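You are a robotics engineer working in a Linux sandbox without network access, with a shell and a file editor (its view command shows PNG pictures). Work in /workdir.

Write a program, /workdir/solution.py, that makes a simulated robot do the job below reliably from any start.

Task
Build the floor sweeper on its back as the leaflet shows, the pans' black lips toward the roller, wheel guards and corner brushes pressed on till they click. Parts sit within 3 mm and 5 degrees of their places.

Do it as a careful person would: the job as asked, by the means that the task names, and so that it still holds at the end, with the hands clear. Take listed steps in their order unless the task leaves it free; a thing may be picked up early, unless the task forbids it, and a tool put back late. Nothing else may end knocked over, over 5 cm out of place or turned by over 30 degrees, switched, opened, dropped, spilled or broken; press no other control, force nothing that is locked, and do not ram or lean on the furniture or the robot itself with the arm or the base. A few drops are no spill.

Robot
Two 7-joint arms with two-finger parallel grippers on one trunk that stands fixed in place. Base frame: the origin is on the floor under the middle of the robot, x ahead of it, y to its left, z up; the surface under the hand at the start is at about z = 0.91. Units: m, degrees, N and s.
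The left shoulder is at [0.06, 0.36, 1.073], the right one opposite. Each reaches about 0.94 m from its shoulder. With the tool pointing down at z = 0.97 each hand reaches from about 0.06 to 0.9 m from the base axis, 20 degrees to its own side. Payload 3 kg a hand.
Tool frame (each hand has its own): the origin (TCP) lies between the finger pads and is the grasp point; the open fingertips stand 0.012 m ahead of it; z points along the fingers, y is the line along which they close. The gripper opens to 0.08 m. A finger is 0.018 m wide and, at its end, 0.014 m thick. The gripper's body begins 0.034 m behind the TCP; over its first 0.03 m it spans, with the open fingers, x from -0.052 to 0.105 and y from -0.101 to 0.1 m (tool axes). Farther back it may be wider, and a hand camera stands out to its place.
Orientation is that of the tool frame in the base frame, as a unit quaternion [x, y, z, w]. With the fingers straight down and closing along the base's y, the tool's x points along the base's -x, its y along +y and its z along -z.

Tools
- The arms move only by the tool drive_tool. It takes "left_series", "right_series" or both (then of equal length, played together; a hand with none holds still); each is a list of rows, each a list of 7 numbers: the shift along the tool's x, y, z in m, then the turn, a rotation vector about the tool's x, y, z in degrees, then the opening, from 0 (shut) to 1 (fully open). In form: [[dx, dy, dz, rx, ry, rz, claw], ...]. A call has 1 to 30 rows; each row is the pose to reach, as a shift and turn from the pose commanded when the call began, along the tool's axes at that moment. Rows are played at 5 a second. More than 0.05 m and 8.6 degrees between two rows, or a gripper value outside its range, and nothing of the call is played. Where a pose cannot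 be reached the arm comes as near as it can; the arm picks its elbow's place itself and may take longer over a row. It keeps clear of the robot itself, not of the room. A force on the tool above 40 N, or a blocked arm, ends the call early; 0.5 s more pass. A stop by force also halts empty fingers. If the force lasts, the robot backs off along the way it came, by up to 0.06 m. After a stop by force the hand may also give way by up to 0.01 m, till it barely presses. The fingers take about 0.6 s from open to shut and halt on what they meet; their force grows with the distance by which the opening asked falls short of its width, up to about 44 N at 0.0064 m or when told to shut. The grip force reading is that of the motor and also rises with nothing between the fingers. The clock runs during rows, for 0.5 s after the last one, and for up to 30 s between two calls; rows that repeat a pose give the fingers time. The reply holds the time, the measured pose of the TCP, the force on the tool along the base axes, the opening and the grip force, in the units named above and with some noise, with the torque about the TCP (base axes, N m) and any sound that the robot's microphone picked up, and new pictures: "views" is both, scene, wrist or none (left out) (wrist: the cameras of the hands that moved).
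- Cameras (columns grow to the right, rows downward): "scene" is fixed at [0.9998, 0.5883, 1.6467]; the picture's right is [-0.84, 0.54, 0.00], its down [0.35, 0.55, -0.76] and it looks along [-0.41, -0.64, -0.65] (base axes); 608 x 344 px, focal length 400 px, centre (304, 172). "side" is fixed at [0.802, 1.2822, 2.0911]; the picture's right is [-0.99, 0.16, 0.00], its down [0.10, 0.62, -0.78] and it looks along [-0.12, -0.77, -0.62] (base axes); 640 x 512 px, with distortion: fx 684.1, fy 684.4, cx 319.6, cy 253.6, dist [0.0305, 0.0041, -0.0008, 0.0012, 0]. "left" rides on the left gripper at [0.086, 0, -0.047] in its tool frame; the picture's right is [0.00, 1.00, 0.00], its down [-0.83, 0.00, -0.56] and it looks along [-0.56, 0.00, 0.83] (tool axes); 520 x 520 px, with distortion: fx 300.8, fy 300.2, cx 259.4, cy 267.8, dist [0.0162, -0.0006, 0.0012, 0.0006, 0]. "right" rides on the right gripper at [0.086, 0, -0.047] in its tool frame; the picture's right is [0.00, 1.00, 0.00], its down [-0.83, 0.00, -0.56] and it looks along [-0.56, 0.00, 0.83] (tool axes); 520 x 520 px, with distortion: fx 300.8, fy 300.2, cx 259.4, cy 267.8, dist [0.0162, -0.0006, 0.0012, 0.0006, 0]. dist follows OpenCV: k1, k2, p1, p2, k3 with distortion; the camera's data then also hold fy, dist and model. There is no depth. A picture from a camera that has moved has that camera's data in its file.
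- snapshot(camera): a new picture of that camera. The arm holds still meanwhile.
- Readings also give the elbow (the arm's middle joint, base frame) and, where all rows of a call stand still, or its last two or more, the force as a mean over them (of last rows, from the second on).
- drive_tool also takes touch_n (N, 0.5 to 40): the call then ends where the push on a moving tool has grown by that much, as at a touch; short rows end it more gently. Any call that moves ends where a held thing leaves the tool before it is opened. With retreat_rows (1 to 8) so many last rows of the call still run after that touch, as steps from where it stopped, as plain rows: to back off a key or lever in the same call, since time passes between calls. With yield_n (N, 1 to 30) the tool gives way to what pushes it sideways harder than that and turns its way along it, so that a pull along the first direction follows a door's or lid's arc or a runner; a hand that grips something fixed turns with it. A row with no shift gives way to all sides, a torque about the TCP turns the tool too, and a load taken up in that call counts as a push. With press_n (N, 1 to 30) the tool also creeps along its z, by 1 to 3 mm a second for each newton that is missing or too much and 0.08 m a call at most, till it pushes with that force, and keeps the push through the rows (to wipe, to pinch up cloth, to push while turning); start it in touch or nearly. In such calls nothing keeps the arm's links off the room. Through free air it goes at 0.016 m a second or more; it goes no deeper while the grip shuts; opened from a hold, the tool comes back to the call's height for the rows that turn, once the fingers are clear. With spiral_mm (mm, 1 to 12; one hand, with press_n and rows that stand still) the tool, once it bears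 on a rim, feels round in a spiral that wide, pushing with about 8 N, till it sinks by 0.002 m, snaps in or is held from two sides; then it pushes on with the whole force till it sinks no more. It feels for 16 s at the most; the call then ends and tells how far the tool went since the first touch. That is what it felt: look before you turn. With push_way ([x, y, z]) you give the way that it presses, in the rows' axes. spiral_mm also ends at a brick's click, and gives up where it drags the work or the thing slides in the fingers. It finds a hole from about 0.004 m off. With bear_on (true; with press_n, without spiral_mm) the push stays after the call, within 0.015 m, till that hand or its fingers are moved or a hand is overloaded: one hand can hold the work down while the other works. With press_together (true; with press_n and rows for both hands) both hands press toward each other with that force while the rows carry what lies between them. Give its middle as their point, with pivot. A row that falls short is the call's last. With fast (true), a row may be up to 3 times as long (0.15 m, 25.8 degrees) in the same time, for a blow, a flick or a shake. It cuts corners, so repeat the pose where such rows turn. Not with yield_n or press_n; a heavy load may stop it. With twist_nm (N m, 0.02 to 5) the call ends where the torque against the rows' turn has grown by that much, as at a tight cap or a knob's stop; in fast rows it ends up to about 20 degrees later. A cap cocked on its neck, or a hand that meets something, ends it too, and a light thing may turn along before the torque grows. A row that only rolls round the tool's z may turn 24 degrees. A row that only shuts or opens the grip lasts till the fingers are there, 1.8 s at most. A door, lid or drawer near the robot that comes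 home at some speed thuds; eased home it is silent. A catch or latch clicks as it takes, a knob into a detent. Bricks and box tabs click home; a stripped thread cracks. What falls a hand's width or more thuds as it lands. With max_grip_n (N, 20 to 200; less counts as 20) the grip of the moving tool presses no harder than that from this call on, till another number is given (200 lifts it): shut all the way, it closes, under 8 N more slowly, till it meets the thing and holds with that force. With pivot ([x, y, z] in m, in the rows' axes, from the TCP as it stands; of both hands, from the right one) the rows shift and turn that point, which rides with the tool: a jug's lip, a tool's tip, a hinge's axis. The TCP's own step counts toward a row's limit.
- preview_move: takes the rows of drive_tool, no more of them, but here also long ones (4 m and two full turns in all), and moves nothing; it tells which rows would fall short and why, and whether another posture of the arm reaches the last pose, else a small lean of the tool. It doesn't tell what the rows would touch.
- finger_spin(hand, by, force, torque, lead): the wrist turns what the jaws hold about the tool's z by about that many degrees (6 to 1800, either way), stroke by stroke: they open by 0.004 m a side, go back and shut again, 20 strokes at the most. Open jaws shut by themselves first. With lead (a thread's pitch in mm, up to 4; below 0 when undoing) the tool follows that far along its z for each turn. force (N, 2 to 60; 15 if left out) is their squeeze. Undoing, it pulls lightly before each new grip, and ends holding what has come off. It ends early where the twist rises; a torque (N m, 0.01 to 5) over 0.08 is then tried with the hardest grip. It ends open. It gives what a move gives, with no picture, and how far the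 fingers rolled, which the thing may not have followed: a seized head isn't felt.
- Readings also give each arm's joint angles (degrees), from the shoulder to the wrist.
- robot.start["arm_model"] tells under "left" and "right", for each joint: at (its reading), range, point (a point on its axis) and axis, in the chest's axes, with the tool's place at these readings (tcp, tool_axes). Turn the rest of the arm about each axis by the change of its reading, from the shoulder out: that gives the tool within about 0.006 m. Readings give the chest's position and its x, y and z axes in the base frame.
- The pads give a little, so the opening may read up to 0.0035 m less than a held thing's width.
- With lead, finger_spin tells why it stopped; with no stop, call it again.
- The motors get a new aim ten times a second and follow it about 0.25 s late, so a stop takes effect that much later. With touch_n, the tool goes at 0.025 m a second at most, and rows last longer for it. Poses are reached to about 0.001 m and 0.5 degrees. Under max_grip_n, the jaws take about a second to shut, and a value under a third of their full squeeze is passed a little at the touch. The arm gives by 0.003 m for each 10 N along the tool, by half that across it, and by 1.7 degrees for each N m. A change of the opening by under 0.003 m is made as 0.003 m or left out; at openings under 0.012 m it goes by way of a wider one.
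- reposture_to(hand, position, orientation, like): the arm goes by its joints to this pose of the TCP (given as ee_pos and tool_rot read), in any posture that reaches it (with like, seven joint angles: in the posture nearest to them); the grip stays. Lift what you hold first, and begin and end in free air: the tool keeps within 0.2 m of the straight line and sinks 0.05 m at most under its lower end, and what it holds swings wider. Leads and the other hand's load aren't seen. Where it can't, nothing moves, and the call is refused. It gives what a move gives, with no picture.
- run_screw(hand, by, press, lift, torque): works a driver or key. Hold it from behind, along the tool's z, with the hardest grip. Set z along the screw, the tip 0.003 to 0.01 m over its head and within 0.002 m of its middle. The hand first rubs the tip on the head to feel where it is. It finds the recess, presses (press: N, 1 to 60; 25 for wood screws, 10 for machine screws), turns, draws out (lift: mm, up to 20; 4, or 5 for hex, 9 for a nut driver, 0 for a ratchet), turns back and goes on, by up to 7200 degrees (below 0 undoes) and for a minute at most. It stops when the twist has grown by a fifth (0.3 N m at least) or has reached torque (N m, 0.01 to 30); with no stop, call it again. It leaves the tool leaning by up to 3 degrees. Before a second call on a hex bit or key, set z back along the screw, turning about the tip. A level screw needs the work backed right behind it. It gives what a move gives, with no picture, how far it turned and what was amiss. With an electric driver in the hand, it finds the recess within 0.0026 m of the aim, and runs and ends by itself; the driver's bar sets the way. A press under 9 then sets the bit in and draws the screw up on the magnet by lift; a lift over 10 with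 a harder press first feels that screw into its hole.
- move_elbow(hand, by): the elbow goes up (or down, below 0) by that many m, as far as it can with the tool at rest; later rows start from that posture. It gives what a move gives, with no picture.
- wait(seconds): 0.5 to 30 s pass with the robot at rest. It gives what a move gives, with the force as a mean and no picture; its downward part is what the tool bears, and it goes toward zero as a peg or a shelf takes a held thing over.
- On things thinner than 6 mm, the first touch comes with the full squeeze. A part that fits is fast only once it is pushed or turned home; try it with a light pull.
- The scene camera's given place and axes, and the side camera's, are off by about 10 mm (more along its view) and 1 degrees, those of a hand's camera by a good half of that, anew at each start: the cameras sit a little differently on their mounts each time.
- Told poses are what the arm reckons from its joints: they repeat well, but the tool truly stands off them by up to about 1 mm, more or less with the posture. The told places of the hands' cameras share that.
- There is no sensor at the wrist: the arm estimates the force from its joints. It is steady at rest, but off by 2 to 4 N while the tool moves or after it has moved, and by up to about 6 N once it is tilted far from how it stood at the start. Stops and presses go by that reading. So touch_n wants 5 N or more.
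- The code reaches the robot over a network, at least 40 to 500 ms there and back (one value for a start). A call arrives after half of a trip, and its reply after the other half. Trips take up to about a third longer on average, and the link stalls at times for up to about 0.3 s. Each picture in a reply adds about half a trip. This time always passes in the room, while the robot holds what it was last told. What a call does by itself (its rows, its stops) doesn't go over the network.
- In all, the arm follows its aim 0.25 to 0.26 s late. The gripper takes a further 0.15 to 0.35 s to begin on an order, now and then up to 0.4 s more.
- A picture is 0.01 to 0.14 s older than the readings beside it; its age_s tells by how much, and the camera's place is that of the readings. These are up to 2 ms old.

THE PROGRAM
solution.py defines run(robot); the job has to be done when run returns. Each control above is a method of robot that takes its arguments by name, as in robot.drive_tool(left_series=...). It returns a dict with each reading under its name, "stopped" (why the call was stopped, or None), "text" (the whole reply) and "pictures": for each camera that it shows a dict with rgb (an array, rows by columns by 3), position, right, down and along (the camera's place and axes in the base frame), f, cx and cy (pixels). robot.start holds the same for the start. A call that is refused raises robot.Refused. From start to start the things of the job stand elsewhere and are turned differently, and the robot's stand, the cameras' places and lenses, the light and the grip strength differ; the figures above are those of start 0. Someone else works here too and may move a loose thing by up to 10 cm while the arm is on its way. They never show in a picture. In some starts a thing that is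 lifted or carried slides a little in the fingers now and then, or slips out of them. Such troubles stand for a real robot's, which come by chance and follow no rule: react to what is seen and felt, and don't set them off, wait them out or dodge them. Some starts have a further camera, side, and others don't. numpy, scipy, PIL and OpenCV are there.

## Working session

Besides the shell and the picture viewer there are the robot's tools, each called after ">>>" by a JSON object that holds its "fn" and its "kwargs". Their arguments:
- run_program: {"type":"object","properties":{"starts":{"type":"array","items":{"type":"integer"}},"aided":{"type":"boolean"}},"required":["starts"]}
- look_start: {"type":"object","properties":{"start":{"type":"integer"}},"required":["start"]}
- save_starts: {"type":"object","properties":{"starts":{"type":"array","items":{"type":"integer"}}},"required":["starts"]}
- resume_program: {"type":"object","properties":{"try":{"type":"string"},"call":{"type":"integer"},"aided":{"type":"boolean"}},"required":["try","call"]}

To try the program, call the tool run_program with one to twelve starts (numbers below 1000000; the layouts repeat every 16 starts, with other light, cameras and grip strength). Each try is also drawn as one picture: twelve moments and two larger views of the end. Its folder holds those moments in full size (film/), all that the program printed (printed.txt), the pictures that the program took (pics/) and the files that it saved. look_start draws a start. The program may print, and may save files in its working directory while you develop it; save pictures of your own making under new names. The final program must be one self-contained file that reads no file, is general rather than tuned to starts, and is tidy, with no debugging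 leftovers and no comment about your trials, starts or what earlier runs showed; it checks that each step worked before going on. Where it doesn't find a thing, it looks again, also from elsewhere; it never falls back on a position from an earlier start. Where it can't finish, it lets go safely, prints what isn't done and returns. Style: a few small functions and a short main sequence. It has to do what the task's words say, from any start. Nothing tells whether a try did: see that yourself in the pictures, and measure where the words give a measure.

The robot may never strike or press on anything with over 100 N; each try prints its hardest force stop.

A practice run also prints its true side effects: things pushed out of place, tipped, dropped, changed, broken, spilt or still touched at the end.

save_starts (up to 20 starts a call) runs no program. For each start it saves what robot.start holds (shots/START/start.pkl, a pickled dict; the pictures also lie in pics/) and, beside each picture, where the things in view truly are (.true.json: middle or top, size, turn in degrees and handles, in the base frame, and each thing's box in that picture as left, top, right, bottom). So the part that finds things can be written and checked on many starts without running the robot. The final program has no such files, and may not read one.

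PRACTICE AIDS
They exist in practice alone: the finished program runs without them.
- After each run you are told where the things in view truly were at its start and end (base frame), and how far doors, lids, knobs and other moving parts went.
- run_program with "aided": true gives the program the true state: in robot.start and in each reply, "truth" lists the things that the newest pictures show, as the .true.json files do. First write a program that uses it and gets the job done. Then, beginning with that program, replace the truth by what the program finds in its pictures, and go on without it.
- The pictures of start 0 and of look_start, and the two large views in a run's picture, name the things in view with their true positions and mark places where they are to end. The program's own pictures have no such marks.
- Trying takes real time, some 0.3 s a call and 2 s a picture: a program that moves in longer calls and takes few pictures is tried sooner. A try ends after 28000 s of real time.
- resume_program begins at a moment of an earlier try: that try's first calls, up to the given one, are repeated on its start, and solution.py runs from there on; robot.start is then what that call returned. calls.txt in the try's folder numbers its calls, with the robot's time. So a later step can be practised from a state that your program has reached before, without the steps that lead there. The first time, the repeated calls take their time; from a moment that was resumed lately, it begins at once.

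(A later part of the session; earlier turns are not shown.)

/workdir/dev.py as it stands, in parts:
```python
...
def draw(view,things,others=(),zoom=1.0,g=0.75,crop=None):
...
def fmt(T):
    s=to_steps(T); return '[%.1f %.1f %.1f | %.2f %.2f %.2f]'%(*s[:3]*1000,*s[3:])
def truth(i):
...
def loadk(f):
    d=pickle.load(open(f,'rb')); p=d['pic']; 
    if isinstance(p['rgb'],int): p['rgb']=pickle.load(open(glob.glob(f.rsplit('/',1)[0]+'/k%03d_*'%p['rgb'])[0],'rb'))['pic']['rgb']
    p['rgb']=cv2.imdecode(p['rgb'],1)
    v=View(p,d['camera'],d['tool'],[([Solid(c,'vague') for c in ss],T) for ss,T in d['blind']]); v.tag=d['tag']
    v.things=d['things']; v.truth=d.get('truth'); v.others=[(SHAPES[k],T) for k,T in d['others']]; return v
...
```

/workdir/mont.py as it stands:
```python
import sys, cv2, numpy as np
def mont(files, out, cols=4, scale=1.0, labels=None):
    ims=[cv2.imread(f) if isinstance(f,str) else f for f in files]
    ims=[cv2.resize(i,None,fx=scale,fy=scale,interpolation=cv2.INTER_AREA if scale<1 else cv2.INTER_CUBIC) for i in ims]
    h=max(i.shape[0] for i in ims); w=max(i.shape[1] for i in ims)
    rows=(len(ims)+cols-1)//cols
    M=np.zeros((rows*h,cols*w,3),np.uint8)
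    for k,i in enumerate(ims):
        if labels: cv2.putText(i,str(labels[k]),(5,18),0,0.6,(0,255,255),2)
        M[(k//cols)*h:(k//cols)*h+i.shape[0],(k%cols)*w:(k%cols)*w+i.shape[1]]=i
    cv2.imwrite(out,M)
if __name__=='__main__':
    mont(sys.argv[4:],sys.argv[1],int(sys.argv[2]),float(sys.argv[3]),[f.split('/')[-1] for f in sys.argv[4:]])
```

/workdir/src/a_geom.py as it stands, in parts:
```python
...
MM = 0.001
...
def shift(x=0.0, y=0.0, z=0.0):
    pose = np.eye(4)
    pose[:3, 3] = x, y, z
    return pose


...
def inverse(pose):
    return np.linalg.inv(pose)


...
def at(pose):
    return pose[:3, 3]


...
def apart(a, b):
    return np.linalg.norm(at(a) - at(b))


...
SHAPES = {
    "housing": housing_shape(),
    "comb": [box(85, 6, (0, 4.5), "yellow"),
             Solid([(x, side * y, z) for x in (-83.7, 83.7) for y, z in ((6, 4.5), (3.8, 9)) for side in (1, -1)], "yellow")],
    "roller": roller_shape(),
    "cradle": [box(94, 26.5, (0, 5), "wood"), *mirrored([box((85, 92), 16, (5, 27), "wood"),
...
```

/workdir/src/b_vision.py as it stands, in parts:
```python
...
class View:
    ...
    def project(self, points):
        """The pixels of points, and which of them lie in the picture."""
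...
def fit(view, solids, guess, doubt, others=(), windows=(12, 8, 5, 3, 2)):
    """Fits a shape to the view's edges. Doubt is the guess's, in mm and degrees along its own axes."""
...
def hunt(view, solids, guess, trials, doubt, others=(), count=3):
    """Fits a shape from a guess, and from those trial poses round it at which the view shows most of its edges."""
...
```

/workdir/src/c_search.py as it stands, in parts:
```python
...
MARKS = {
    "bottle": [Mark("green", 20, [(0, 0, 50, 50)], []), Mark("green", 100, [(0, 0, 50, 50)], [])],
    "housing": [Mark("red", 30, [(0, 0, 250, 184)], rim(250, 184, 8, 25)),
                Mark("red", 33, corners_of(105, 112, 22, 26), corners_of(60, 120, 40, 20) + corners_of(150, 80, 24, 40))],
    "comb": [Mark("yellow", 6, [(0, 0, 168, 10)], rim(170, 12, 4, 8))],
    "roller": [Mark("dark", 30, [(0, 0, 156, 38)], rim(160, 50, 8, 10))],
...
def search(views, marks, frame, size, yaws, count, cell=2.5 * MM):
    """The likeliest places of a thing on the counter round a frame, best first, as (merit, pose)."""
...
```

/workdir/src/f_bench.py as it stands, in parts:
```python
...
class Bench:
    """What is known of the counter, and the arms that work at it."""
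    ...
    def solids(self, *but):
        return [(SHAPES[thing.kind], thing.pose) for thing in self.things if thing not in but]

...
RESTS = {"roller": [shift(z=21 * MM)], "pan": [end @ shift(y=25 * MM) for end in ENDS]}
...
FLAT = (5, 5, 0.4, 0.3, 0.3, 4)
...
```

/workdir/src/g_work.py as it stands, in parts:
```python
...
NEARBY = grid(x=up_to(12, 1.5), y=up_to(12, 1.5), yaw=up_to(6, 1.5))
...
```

```bash
cd /workdir && cat lg.py ev.py sh2.py dev.py t3.py t11.py t13.py; ls runs; ls runs | tail -2 | while read d; do ls runs/$d | head -30; done
```

```text
import sys,glob,re
# lg.py RUNGLOB [from] [to] : compact log
def compact(d):
    out=[]; last=None
    for l in open(d+'/log.txt').read().split('\n'):
        l=re.sub(r'-?0\.00?(?=[ \]])',lambda m:'0' if not l[m.start()-1].isdigit() else m[0],l)
        m=re.match(r'\s+k(\d+) (\w+) (\w+) ([\d.]+) (\[.*?\]) ?(T.*)?',l)
        if m:
            if last and last[0][2]==m[2] and m[2] in('hold','seat','find') : last.append(m); out.pop()
            else: last=[m]
            mar={'hold':[0,.1,.25],'seat':[0,.15]}.get(m[2],[0]*9)
            b=max(zip(last,mar*4),key=lambda e:float(e[0][4])-e[1])[0]
            out.append('  k%s %s %s %s %s'%(b[1],b[2],'/'.join(h[4].lstrip('0') for h in last),b[5],re.sub(r' +',' ',b[6] or '')))
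            if m[2]=='hold' and len(last)==(3 if m[3] in('comb','pan','roller') else 2): last=None
        elif re.match(r'   [a-z]+ |   [a-z]+$|views|      STOP.*it sank|      SPIRAL',l) or not l: continue
        else: out.append(l); last=None
    return out
if __name__=='__main__':
  for d in sorted(glob.glob('/workdir/runs/'+sys.argv[1]+('' if sys.argv[1][-1]=='/' else '*'))):
    print('==',d.strip('/').split('/')[-1]); out=compact(d)
    a=int(sys.argv[2]) if len(sys.argv)>2 else 0; b=int(sys.argv[3]) if len(sys.argv)>3 else None
    print('\n'.join(x[:200] for x in out[a:b]))
import sys,glob,re
from lg import compact
# ev.py RUNGLOB [n before] [pattern]: only the lines round troubles
n=int(sys.argv[2]) if len(sys.argv)>2 else 6
pat=sys.argv[3] if len(sys.argv)>3 else 'TROUBLE|STOP|thud'
for d in sorted(glob.glob('/workdir/runs/'+sys.argv[1]+('' if sys.argv[1][-1]=='/' else '*'))):
    L=compact(d); keep=set(); print('==',d.strip('/').split('/')[-1],len(L),open(d+'/printed.txt').read().strip().split('\n')[-1][:100])
    for i,l in enumerate(L):
        if re.search(pat,l): keep|=set(range(max(0,i-n),i+1))
    last=-1
    for i in sorted(keep):
        if i!=last+1 and n: print('...')
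        print(i,L[i][:220]); last=i
from dev import *
import sys
# sh2.py cols zoom run:k[g] ...   (g: draw the guess, n: draw nothing)
cols,zoom=int(sys.argv[1]),float(sys.argv[2]); ims=[];L=[]
for a in sys.argv[3:]:
    if ':' in a: run,a=a.split(':')
    f=kf(run,int(a.rstrip('gn'))); v=loadk(f); th=[] if a[-1]=='n' else v.things if 'survey' in f else [v.things[a[-1]=='g']]
    ims.append(draw(v,[(SHAPES[k],T) for k,T in th],v.others,zoom,g=.55,crop=520 if zoom>1 and th else None)); L.append(f.split('/')[-1][:-4]+a[-1]*a[-1].isalpha())
mont(ims,'v/a.png',cols,1,L)
import glob,json,pickle,cv2,numpy as np,time
from mont import mont
exec(''.join(open(f).read() for f in sorted(glob.glob('/workdir/src/[a-y]_*.py'))))
def loadpic(f):
    p=json.load(open(f[:-4]+'.json')); p['rgb']=cv2.imread(f)[...,::-1].copy(); return p
def draw(view,things,others=(),zoom=1.0,g=0.75,crop=None):
    im=(np.clip(view.image[...,::-1]*0.8,0,1)**g*255).astype(np.uint8)
    im=cv2.resize(im,None,fx=zoom,fy=zoom,interpolation=cv2.INTER_CUBIC); allp=[]
    for s,T in things:
        E=outline(view,s,T,[o for o in things if o[1] is not T]+list(others)); pts=E.points
        if not len(pts): continue
        f,a,c=find_edges(view,E,T,3); px=view.project(moved(T,pts))[0]; m=abs(((f-px)*a).sum(1)); allp.append(px)
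        for p,mm,cc in zip(px,m,c):
            cv2.circle(im,tuple(int(round(((q+.5)*zoom-.5)*16)) for q in p),16,(0,255,0) if mm<1.0 and cc>.5 else (0,255,255) if mm<1.5 and cc>.3 else (255,0,255),-1,cv2.LINE_AA,4)
    if crop and allp:
        c=(np.vstack(allp).mean(0)*zoom).astype(int); c=np.clip(c,crop//2,np.array(im.shape[1::-1])-crop//2); im=im[c[1]-crop//2:c[1]+crop//2,c[0]-crop//2:c[0]+crop//2]
    return np.ascontiguousarray(im)
def fmt(T):
    s=to_steps(T); return '[%.1f %.1f %.1f | %.2f %.2f %.2f]'%(*s[:3]*1000,*s[3:])
def truth(i):
    th={}
    for c in ('scene','side','left','right'):
        for f in glob.glob(f'/workdir/shots/{i%16}/pics/000_{c}.true.json'):
            for t in json.load(open(f))['things']: th[(t['name'],tuple(t['centre']))]=t
    o={}
    for t in th.values():
        k=t['name'].split()[-1]; o.setdefault(k,[]).append(shift(*t['centre'][:2],0.91)@turn(z=t['yaw']))
    return o
def loadk(f):
    d=pickle.load(open(f,'rb')); p=d['pic']; 
    if isinstance(p['rgb'],int): p['rgb']=pickle.load(open(glob.glob(f.rsplit('/',1)[0]+'/k%03d_*'%p['rgb'])[0],'rb'))['pic']['rgb']
    p['rgb']=cv2.imdecode(p['rgb'],1)
    v=View(p,d['camera'],d['tool'],[([Solid(c,'vague') for c in ss],T) for ss,T in d['blind']]); v.tag=d['tag']
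    v.things=d['things']; v.truth=d.get('truth'); v.others=[(SHAPES[k],T) for k,T in d['others']]; return v
def kf(run,k): return glob.glob(f'/workdir/runs/{run}/k{k:03d}_*.pkl')[0]
from dev import *
import sys
class R: pass
def mock(s):
    r=R(); r.start=pickle.load(open(f'shots/{s}/start.pkl','rb')); b=Bench(r)
    tr=truth(s); H=tr['housing'][0]
    if H[:2,1]@at(H)[:2]<0: H=H@turn(z=180)
    ym=max(at(inverse(H)@T)[1] for T in tr['brush'] if at(inverse(H)@T)[0]<.3)
    b.housing.pose=H; b.things+=[Thing('leaflet',H@shift(0.09,max(0.245,ym+.04))),Thing('bottle',H@shift(-.26,.36))]
    for k,v in tr.items():
        for T in v:
            if k=='roller': b.things+=[Thing('cradle',T),Thing(k,T@shift(z=.03))]
            elif k=='wheel': b.things.append(Thing(k,T@shift(z=.032)@turn(z=90)))
            elif k=='rack': b.things.append(Thing(k,T@turn(z=90)))
            elif k!='housing': b.things.append(Thing(k,T))
    return b
if __name__=='__main__':
  for s in map(int,sys.argv[1:]):
    b=mock(s); H=b.housing.pose; out=[]; t0=time.time()
    for k in KINDS:
        for _ in range(6):
            if not free_seats(b,k): break
            try: P=choose(b,k)
            except Trouble:
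                p=[p for p in b.all(k) if p.seat is None][0]; out.append(k+':NONE(%d,%d)'%tuple(at(inverse(H)@p.pose)[:2]*1000)); p.seat=free_seats(b,k)[0]; b.set_housing(H); continue
            p=P.part; y,l=yaw_and_lean(p.pose@P.twin@P.grasp); b.active=P.arm
            out.append('%s%s%.1f'%(k[0],P.arm.side[0].upper(),P.cost)+('(%d,%d,%d)'%(P.grasp[0,3]*1000,*l[1::-1].round()) if (abs(l).max()>1 or abs(P.grasp[0,3])>.001) and k!='wheel' else ''))
            if P.skew:
                out[-1]+='SKEW%d'%P.skew; T=p.pose@P.twin; p.pose=shift(*at(T))@turn(z=heading(T[:3,0])); b.all('cradle')[0].pose=p.pose@shift(z=-.03)
            elif min(apart(P.target,t) for t in KINDS[k].seats)>.01: out[-1]+='LEDGE'; p.pose=H@P.target
            else: p.seat=P.target; b.set_housing(H)
    print(s,'%.0fs'%(time.time()-t0),'H(%d,%d,%d)'%(*at(H)[:2]*1000,heading(H[:3,1])),*out,flush=True)
# offline take_stock on saved survey views
from dev import *
import sys,re
def note(what,*a):
    if what=='discover' and V:
        b,kind,found=a; print('    ',kind,*["%.2f/%.2f(%d,%d)"%(m,f.score,*(at(inverse(b.housing.pose)@f.pose)[:2]*1000)) for m,f in sorted(found,key=first,reverse=True)[:7]])
import dev; dev.note=note
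class R: pass
V='-v' in sys.argv
for run in [a for a in sys.argv[1:] if a!='-v']:
    s=int(run.split('start')[1]); fs=sorted(glob.glob(f'runs/{run}/k*.pkl')); n=next((i for i,f in enumerate(fs) if 'survey' not in f),len(fs))
    vs=[loadk(f) for f in fs[:n]]; r=R(); r.start=pickle.load(open(f'shots/{s%16}/start.pkl','rb')); b=Bench(r)
    b.housing.pose=vs[0].things[0][1]; b.things+=[Thing(k,T) for k,T in vs[0].things[1:] if k in('leaflet','bottle')]
    t0=time.time(); take_stock(b,vs); tr=truth(s); out=[]
    for k in KINDS:
        for T in tr[k]:
            d=[np.linalg.norm((at(p.pose)-at(T))[:2])*1000 for p in b.all(k)]; out.append('%s%d'%(k[0],min(d,default=999)))
    print(run,'%.0fs'%(time.time()-t0),*out,flush=True)
# replays logged fits (with truth) through the current vision code
from dev import *
import sys,re,collections
from ds import MID
from multiprocessing import Pool
def items(runs):
    for run in runs:
        prev=None
        for l in open(f'runs/{run}/log.txt'):
            m=re.match(r'\s+k(\d+) (\w+) (\w+) .*T\[(.*)\]',l)
            if not m: continue
            tag={'pick':'locate','place':'foll','held0':'hold','after':'seat' if m[3]!='housing' else 'foll'}.get(m[2],m[2])
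            if tag.startswith('held'): continue
            T=np.array(m[4].split(),float)
            if run.startswith('016'):
                key=(tag,m[3],int(m[1]))
                if prev and prev[:2]==key[:2] and tag!='locate' and key[2]-prev[2]<(3 if m[3] in('comb','pan','roller') and tag=='hold' else 2): continue
                prev=key
            if np.abs(T).max()<=(13 if m[3]=='roller' else 3): yield run,int(m[1]),tag,m[3],T
def job(it):
    run,k,tag,kind,T=it; rng=np.random.default_rng(k)
    v=loadk(kf(run,k)); P=v.things[0][1]; S=SHAPES[kind]
    if kind=='roller' and tag!='hold': P=P@shift(*T[:2]*MM)
    elif kind=='roller' and abs(T).max()>3: return None
    true=moved(v.things[0][1],T*MM+(0,0,MID[kind]*MM))
    o=[(s,p) for s,p in v.others]
    a=rng.uniform(0,7); r=(3 if kind=='housing' else 1 if tag=='hold' else 8)*MM*rng.uniform(.3,1); g=P@shift(r*np.cos(a),r*np.sin(a))
    if tag=='hold' or kind=='housing': f=fit(v,S,g,doubt_of(kind,FLAT if kind=='housing' else FIXED),o)
    else: f=hunt(v,S,g,g@NEARBY,doubt_of(kind,FLAT),o)
    e=(true-moved(f.pose,(0,0,MID[kind]*MM)))@f.pose[:3,:3]*1000
    return (tag,kind),f.score,e,'%s:%d'%(run,k)
if __name__=='__main__':
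    pat=sys.argv[1]; runs=['015_start3','015_start5','015_start6','015_start8','015_start11','016_start0','016_start1']
    its=[i for i in items(runs) if re.search(pat,i[2]+' '+i[3])]; c=collections.Counter(); sel=[]
    for i in its[::-1]:
        c[i[0],i[2],i[3]]+=1
        if c[i[0],i[2],i[3]]<=(5 if i[3]!='roller' else 12): sel.append(i)
    R=collections.defaultdict(list)
    for r in Pool(2).map(job,sel,4):
        if r: R[r[0]].append(r[1:])
    for k,v in sorted(R.items()):
        s=np.array([x[0] for x in v]); e=np.array([x[1] for x in v]); n=np.linalg.norm(e[:,:2],axis=1); w=np.argsort(-n)[:2]; lo=np.argsort(s)[:2]
        print('%-6s %-7s n%2d score min %.2f p20 %.2f med %.2f rms %s'%(*k,len(v),s.min(),np.percentile(s,20),np.median(s),np.sqrt((e**2).mean(0)).round(1)[:2]),'worst',*['%.0f@%s'%(n[i],v[i][2][2:].replace('_start','.')) for i in w if n[i]>2.2],'low',*[v[i][2][2:].replace('_start','.') for i in lo if s[i]<.55])
002_start4
003_start4
004_start4
005_start14
006_start0
006_start4
006_start5
006_start7
007_start0
008_start12
009_start1
010_start4
011_start4
012_start4
013_start4
014_start12
015_start11
015_start3
015_start5
015_start6
015_start7
015_start8
016_start0
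016_start1
calls.txt
film
film.png
k000_survey.pkl
k001_survey.pkl
k002_survey.pkl
k003_survey.pkl
k004_survey.pkl
k005_survey.pkl
k006_survey.pkl
k007_survey.pkl
k008_survey.pkl
k009_survey.pkl
k010_survey.pkl
k011_survey.pkl
k012_survey.pkl
k013_survey.pkl
k014_survey.pkl
k015_survey.pkl
k016_survey.pkl
k017_survey.pkl
k018_survey.pkl
k019_survey.pkl
k020_survey.pkl
k021_survey.pkl
k022_survey.pkl
k023_survey.pkl
k024_locate_comb.pkl
k025_hold_comb.pkl
k026_hold_comb.pkl
calls.txt
film
film.png
k000_survey.pkl
k001_survey.pkl
k002_survey.pkl
k003_survey.pkl
k004_survey.pkl
k005_survey.pkl
k006_survey.pkl
k007_survey.pkl
k008_survey.pkl
k009_survey.pkl
k010_survey.pkl
k011_survey.pkl
k012_survey.pkl
k013_survey.pkl
k014_survey.pkl
k015_survey.pkl
k016_survey.pkl
k017_survey.pkl
k018_survey.pkl
k019_survey.pkl
k020_survey.pkl
k021_survey.pkl
k022_survey.pkl
k023_survey.pkl
k024_survey.pkl
k025_locate_comb.pkl
k026_hold_comb.pkl
```

View /workdir/start0/pics/000_scene.png

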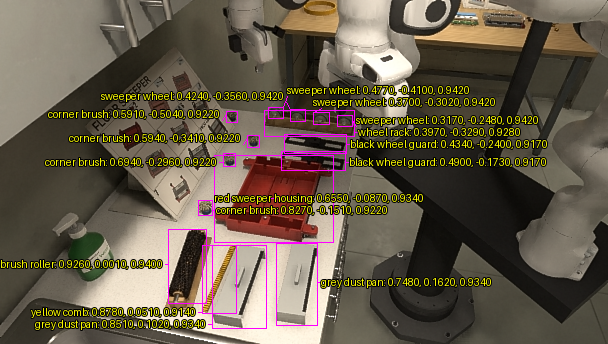

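```bash
cd /workdir && export OMP_NUM_THREADS=1 && python3 lg.py 016_start0/ 0 75 | cut -c1-170
```

```text
== 016_start0
cal right [-4.5 -2.4 -10.5 | -0.39 0.05 -0.52] [654.6 -87.0 910.0 | 0 0 -134.88] [0.2  0.35 0.21 0.12 0.21 0.21] [0.95, 0.89, 0.94, 0.93, 0.93, 0.96]
cal left [-0.2 0.1 12.0 | 0.11 0.21 -0.67] [656.2 -87.4 910.0 | 0 0 -134.45] [0.3  0.23 0.24 0.14 0.25] [0.89, 0.9, 0.89, 0.93, 0.93]
plan comb right 11.6277 [0 0.8 0.1 | 8.00 0 0] [80.0 0 17.9 | 179.32 0 -15.69] [105.5 -30.0 40.0 | 0 0 0] 0
  k24 locate .98 [-0.7 0.7 0.2 | -0.01 0.06 -0.11] T[ 1 0 -1]
gripped comb 0.0109 43.9 [0.4 0.1 -0.9 | 0.15 -0.22 0.03]
  k25 hold .76/.83/.96 [0.1 -1.3 0 | 0.01 0.01 0.37] T[1 1 0]
  k29 hold .67/.87/.96 [-0.1 -1.6 -1.2 | 0 0 0.31] T[1 2 0]
  k31 foll .80 [-0.4 -1.9 0.2 | 0.08 0.01 -0.47] T[ 1 1 -1]
down [-0.7 0.3 -1.7 | 0.07 0.28 0.16] [-1.7, 0.3, 2.9] [0.08, -0.32, 0.2]
  k33 hold .21/.77/.74 [0 -0.7 5.4 | 0 0.01 0.58] T[ 2 1 -4]
SLID [0 -0.7 5.4 | 0 0.01 0.58]
spiral [-1.7 -0.8 -18.7 | -0.63 4.48 1.13] 0.0107
  k37 hold .04/.04/.88 [-0.5 -2.2 9.9 | 0.13 11.34 0.38] T[ 4 4 18]
SLID [-0.5 -2.2 9.9 | 0.13 11.34 0.38]
  k38 find .93/.93 [1.2 0.3 0 | -0.11 0.04 -0.03] T[-1 1 -1]
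  k40 hold .93/.95/.93 [0 -0.2 0 | 0 0.01 0.17] T[ 3 4 17]
  k43 foll .72 [-1.6 -0.5 0 | -0.04 -0.06 0.03] T[ 1 2 -1]
down [-0.1 0.1 -4.4 | 0.30 -0.07 -0.06] [-0.7, -0.8, 0.1] [0.15, -0.09, 0.15]
  k44 hold .91/.95/.95 [-0.1 -0.1 0 | 0 -0.01 0.14] T[ 3 4 17]
  k47 foll .81 [0.2 0.5 0.1 | 0.08 0.07 -0.08] T[ 0 1 -1]
plan comb right 1.9262 [0 0 0 | 0 0 180.00] [0 0 13.5 | 0 180.00 0] [0 0 4.0 | 0 0 180.00] 0
  k48 locate .96 [3.6 2.5 0.2 | -0.01 0.03 -0.86] T[-1 1 -1]
plan comb right 1.9261 [0 0 0 | 0 0 180.00] [0 0 13.5 | 0 180.00 0] [0 0 4.0 | 0 0 180.00] 0
  k49 locate .95 [-0.1 -0.3 0.2 | -0.01 0.02 -0.04] T[-1 1 -1]
gripped comb 0.011 44.2 [-0.4 -0.1 0.2 | -0.02 -0.01 -0.02]
  k50 hold .91/.73/.94 [0 0.2 0.1 | 0 0.02 0.25] T[ 0 -2 -1]
  k53 hold .91/.89/.93 [-0.2 0.2 0 | 0 0.02 0.26] T[ 1 -2 -1]
  k56 foll .80 [1.1 0 -0.1 | -0.02 0.05 0.19] T[-1 1 -1]
down [0.1 -0.2 0.4 | 0.21 0.02 -0.16] [-1.6, 0.2, 0.6] [-0.15, -0.29, 0.08]
  k57 hold .34/.32/.36 [0 0.2 0.1 | 0 0.02 0.29] T[ 0 -1 0]
  k60 foll .81 [0.3 -0.2 -0.1 | -0.01 -0.04 -0.18] T[ 0 1 -1]
  k62 seat .35/.90 [-7.9 -0.1 7.3 | -0.01 5.52 -0.21] T[ 7 0 -7]
seat comb 0.9 [ 8.3  0.4 15.5]
plan comb right 2.135 [0 0 0 | 0 0 180.00] [0 0 15.0 | 0 180.00 0] [0 0 4.0 | 0 0 180.00] 0
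  k63 locate .87 [-0.4 0.1 0 | 0 -0.03 -0.02] T[ 8 0 -7]
gripped comb 0 33.8 [0.5 0.3 -0.1 | -0.01 -0.06 0.16]
TROUBLE the fingers missed the comb [-6.4 -0.3 26.3 | 179.76 -0.62 -8.70] 0.0
  k64 find .92/.92 [-0.5 -4.1 -0.1 | 0 -0.02 -0.02] T[-1 1 -1]
TROUBLE no comb is to be seen [-6.6 -115.5 171.7 | 127.32 -106.10 22.72] 0.08
  k79 find .93/.93 [-1.3 1.5 -0.3 | -0.05 0.03 0.44] T[ 0 -1 0]
TROUBLE no comb is to be seen [143.7 152.6 171.0 | 160.87 -57.57 28.46] 0.0179
  k94 find .92/.92 [1.4 -1.2 0.4 | 0 0 -0.46] T[-1 0 -1]
TROUBLE no comb is to be seen [-7.8 -115.3 170.7 | 127.30 -106.28 22.92] 0.08
  k109 find .93/.93 [-1.3 1.2 -0.2 | -0.01 -0.01 0.49] T[ 0 -1 0]
TROUBLE no comb is to be seen [143.7 152.5 171.3 | 160.98 -57.66 28.74] 0.0179
  k124 find .93/.93 [1.3 -1.3 0.3 | 0.02 0.04 -0.50] T[-1 1 -1]
TROUBLE no comb is to be seen [-6.9 -115.4 169.9 | 127.27 -106.44 22.22] 0.08
  k139 find .93/.93 [-1.4 1.5 -0.3 | -0.01 -0.06 0.49] T[ 0 -1 0]
TROUBLE no comb is to be seen [144.1 152.6 170.6 | 161.06 -58.04 28.25] 0.0179
```

```bash
cd /workdir && export OMP_NUM_THREADS=1 && python3 ev.py 016 0 'plan brush|gripped brush|down|spiral|seat|TROUBLE|top|pressed' | cut -c1-150 | awk '/plan brush/{f=1} /==/{f=0; print} f' | head -70; timeout 500 python3 t11.py 016_start0 016_start1 015_start3 015_start5 015_start6 015_start8 015_start11
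```

```text
== 016_start0 49 not done: comb, roller, pan, wheel, guard, brush
== 016_start1 224 not done: brush
160 plan brush left 0.5308 [0 0 0 | 0 0 -30.00] [0 0 17.5 | -180.00 0 0] [-105.0 115.0 32.0 | 0 0 -105.00] 0
162 gripped brush 0.0342 28.8 [0.6 0.6 0.1 | 0.07 0.21 0.18]
166 down [-0.6 0.1 0.2 | 0.03 0.11 -0.01] [3.6, -0.1, 2.5] [-0.06, 0.38, 0.1]
169   k203 seat .72/.71 [0.7 0.9 0.1 | 0.01 -0.02 0] T[ 0 -1 1]
170 seat brush 0.72 [0.7 0.9 0.1]
171 top [-0.3 0.1 -3.6 | 0.14 0.18 -0.32]
173 pressed 22 [-0.3 0.7 -2.2 | -0.23 -0.12 -0.32] [0.6, 1.3, 21.4]
174 plan brush left 0.5773 [0 0 0 | 0 0 -75.00] [0 0 17.5 | -180.00 0 0] [-105.0 -115.0 32.0 | 0 0 -105.00] 0
176 gripped brush 0.0342 28.8 [0.5 -0.7 0 | 0.19 -0.19 0.14]
180 down [0.4 0.8 -0.5 | -0.23 0 0.28] [2.9, -0.4, 1.9] [-0.1, 0.28, 0.22]
183   k214 seat .70/.69 [0.2 2.1 0.1 | -0.03 -0.08 0] T[-1 -2 2]
184 seat brush 0.7 [0.2 2.1 0.1]
185 top [-0.3 1.0 -3.9 | 0.09 -0.07 0.10]
187 pressed 22 [-0.3 0.8 -2.5 | -0.30 -0.21 0.01] [-1.5, 0.8, 21.9]
188 plan brush left 0.7901 [0 0 0 | 0 0 -15.00] [0 0 17.5 | -180.00 0 0] [105.0 115.0 32.0 | 0 0 -105.00] 0
190 gripped brush 0.0342 29.0 [0.1 0.5 0 | -0.19 -0.03 0.04]
194 down [0 0.3 8.3 | 0.21 -0.14 0.26] [0.2, 1.4, 1.0] [-0.18, -0.08, 0.06]
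196 spiral [-1.0 0.5 -8.8 | 0.09 0.32 0.62] 0.0268
197 TROUBLE the brush is not between the fingers [105.6 115.6 40.7 | -110.14 141.95 0.22] 0.0268
199 plan brush right 0.8593 [0 0 0 | 0 0 -45.00] [0 0 17.5 | 0 180.00 0] [105.0 -115.0 32.0 | 0 0 -90.00] 0
201 gripped brush 0.0346 28.8 [-0.3 0 -1.8 | -0.44 0.11 -0.04]
205 down [-0.7 -0.3 10.3 | 0.02 0.16 0.23] [-0.9, 1.3, 0.7] [-0.23, -0.02, 0.14]
207 spiral [0.2 -0.1 2.3 | 0.36 -0.07 0.27] 0.0346
210   k250 seat .69/.70 [-0.5 -1.5 0.2 | 0.05 -0.07 0] T[0 3 2]
211 seat brush 0.69 [0.5 1.5 0.2]
212 top [-0.3 -0.3 -3.2 | 0.11 0.34 0.02]
214 pressed 22 [-0.4 -0.6 -2.0 | 0.16 0.02 0.02] [-3.2, -1.8, 21.1]
215 TROUBLE no brush is to be seen [106.0 -114.7 77.5 | 155.78 89.74 -0.04] 0.0
217 TROUBLE no brush is to be seen [-17.1 -116.5 170.7 | 138.21 -93.75 23.94] 0.0418
219 TROUBLE no brush is to be seen [147.5 141.9 169.8 | 168.72 -38.68 29.88] 0.0
221 TROUBLE no brush is to be seen [148.6 141.6 170.0 | 168.52 -39.03 29.71] 0.0
223 TROUBLE no brush is to be seen [-17.2 -117.0 170.5 | 138.16 -94.41 24.37] 0.0418
016_start0 28s c0 r0 p1 p0 w1 w0 w0 w0 g1 g0 b0 b2 b1 b1
016_start1 30s c1 r0 p0 p0 w1 w1 w1 w1 g2 g1 b3 b1 b0 b2
015_start3 25s c2 r0 p0 p0 w1 w0 w1 w0 g2 g0 b1 b0 b1 b1
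015_start5 27s c0 r2 p1 p2 w1 w1 w0 w1 g0 g1 b1 b0 b2 b1
015_start6 28s c1 r0 p0 p2 w1 w1 w1 w0 g1 g0 b3 b2 b2 b1
015_start8 26s c1 r1 p82 p0 w0 w0 w0 w1 g0 g0 b2 b0 b1 b0
015_start11 25s c1 r0 p1 p1 w1 w1 w1 w1 g0 g0 b1 b0 b2 b1
```

```bash
cd /workdir && export OMP_NUM_THREADS=1 && timeout 500 python3 t11.py -v 015_start8; grep -n "pan" runs/015_start8/log.txt | head -5 | cut -c1-300; python3 sh2.py 3 2 016_start0:61 61n 62 33 33g 37
```

```text
     rack 0.67/0.87(342,0) 0.28/0.41(343,30) 0.26/0.40(342,-30) 0.04/0.06(342,-54) 0.03/0.05(343,54)
     wheel 0.75/0.75(344,113)
     wheel 0.75/0.75(343,37)
     wheel 0.70/0.70(342,-38)
     wheel 0.72/0.72(340,-114)
     cradle 0.59/0.96(-237,125) 0.03/0.07(-262,127) 0.03/0.06(-214,124)
     roller 0.77/0.77(-237,125)
     guard 0.84/0.91(250,-37) 0.71/0.81(180,0) 0.12/0.26(250,-63) 0.11/0.24(180,-25) 0.09/0.20(250,-5) 0.06/0.14(181,23)
     pan 0.60/0.85(-241,-18) 0.32/0.44(-222,-99) 0.24/0.34(-243,-68) 0.18/0.23(-249,-150) 0.14/0.18(-258,-101) 0.10/0.14(372,-184) 0.10/0.13(395,-162)
     comb 0.60/0.86(-278,52) 0.21/0.39(-257,47) 0.13/0.29(-228,41) 0.11/0.18(-299,56) 0.09/0.17(-325,61)
     brush 0.29/0.64(184,132) 0.28/0.78(181,-140) 0.17/0.53(370,245) 0.13/0.41(275,95) 0.02/0.30(194,-137)
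015_start8 30s c1 r1 p82 p0 w0 w0 w0 w1 g0 g0 b2 b0 b1 b0
7:   pan 0.77/0.90(-244,-100) 0.60/0.82(-241,-18) 0.38/0.44(-241,-150) 0.31/0.42(-243,-68) 0.28/0.38(390,-230) 0.21/0.33(371,-248) 0.19/0.30(446,-176)
43:plan pan left 0.9282 [0.0 0.0 0.0 | 0.00 0.00 0.00] [0.0 0.0 49.5 | 0.00 180.00 0.00] [0.0 58.5 4.0 | 0.00 0.00 0.00]
44:   k43 pick pan 0.88 n176 [1.  0.9 0.9 1. ] [-0.3 0.5 -0.2 | -0.01 0.16 0.05] T[0 0 1]
45:gripped pan 0.0072 36.4 [0.3 -0.2 -0.1 | -0.16 0.09 -0.06]
46:   k44 held0 pan 0.85 n107 [0.5 0.9 0.9 0.6] [-0.5 -0.9 0.4 | -0.01 0.01 -0.07] T[-1  0  0]
```

View /workdir/v/a.png

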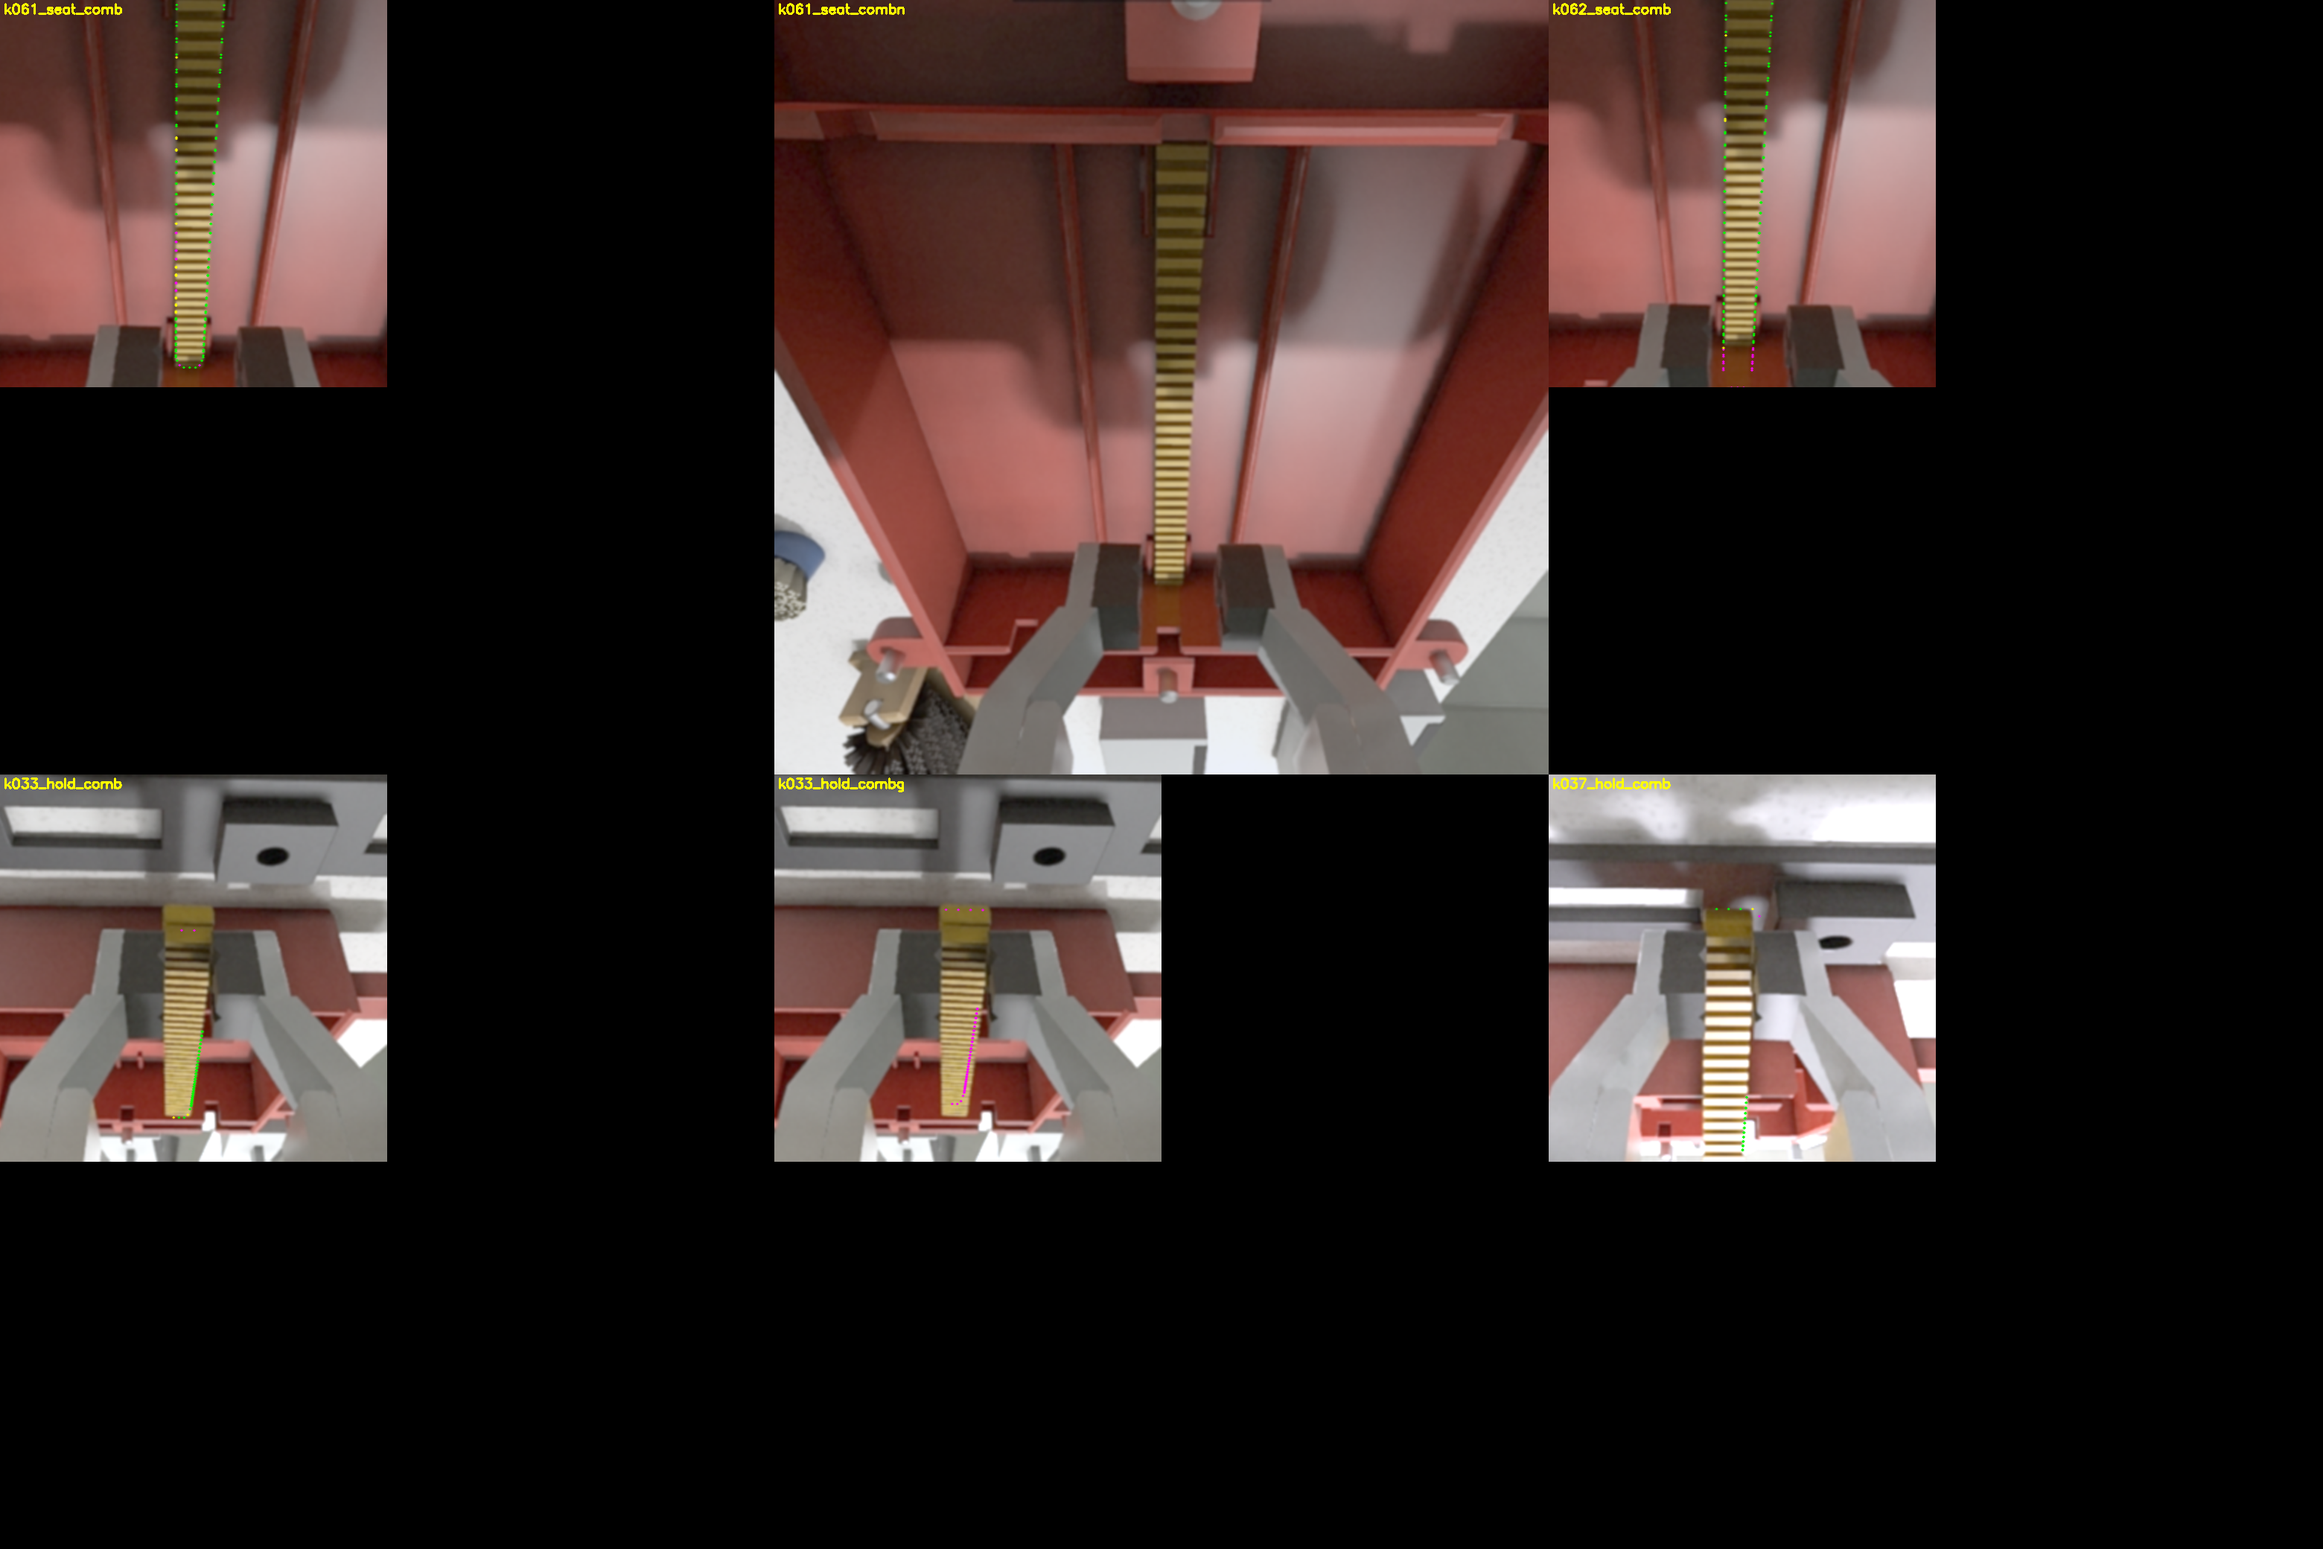

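```bash
cd /workdir && export OMP_NUM_THREADS=1 && cat > t20.py <<'E'
from dev import *
import sys
import dev; dev.note=lambda *a:None
class R: pass
run='015_start8'; s=8
fs=sorted(glob.glob(f'runs/{run}/k*.pkl')); n=next((i for i,f in enumerate(fs) if 'survey' not in f),len(fs))
vs=[loadk(f) for f in fs[:n]]; r=R(); r.start=pickle.load(open(f'shots/{s%16}/start.pkl','rb')); b=Bench(r)
b.housing.pose=H=vs[0].things[0][1]
T=[t for t in truth(8)['pan'] if at(inverse(H)@t)[1]<-.05][0]; print(fmt(inverse(H)@T))
ims=[]
for m,p in search(vs, MARKS['pan'], H@shift(y=.08),(0.55,.33),range(-90,90,3),2,3*MM):
    for rest in RESTS['pan']:
        g=p@rest; print(round(m,2),fmt(inverse(H)@g))
        if apart(g,T)<.02:
            for k,v in enumerate(vs):
                if v.project(at(g))[1]:
                    f=fit(v,SHAPES['pan'],g,FLAT,b.solids()); f2=hunt(v,SHAPES['pan'],g,g@NEARBY,FLAT,b.solids()); print('  ',k,'%.2f'%f.score,fmt(inverse(g)@f.pose),'%.2f'%f2.score,fmt(inverse(g)@f2.pose))
                    ims.append(draw(v,[(SHAPES['pan'],f.pose)]))
mont(ims[:6],'v/a.png',3,1)
E
python3 t20.py
```

```text
[-245.0 -100.5 0.0 | 0.00 0.00 2.80]
0.79 [-254.3 -102.0 0.0 | 0.00 0.00 3.00]
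   4 0.92 [8.3 1.0 -0.4 | 0.11 0.11 -0.65] 0.92 [9.0 1.0 -0.3 | 0.13 0.11 -0.61]
   8 0.18 [-4.0 1.0 -0.1 | -0.01 0.02 -0.55] 0.86 [9.9 1.1 -0.4 | 0.08 -0.06 -0.56]
   9 0.38 [0.2 0.9 -0.1 | -0.07 0.01 -0.63] 0.88 [10.5 0.8 -0.1 | -0.12 -0.03 -0.59]
   11 0.89 [9.3 -0.2 -0.0 | 0.06 0.04 0.09] 0.79 [10.7 -0.1 0.0 | 0.02 0.01 -0.16]
   16 0.82 [8.2 2.4 -0.1 | 0.04 -0.01 -1.11] 0.83 [8.5 2.5 -0.0 | 0.04 -0.06 -1.15]
0.79 [-251.7 -152.0 0.0 | -0.00 -0.00 -177.00]
0.75 [393.3 -162.4 0.0 | 0.00 0.00 42.00]
0.75 [426.7 -199.6 0.0 | -0.00 -0.00 -138.00]
```

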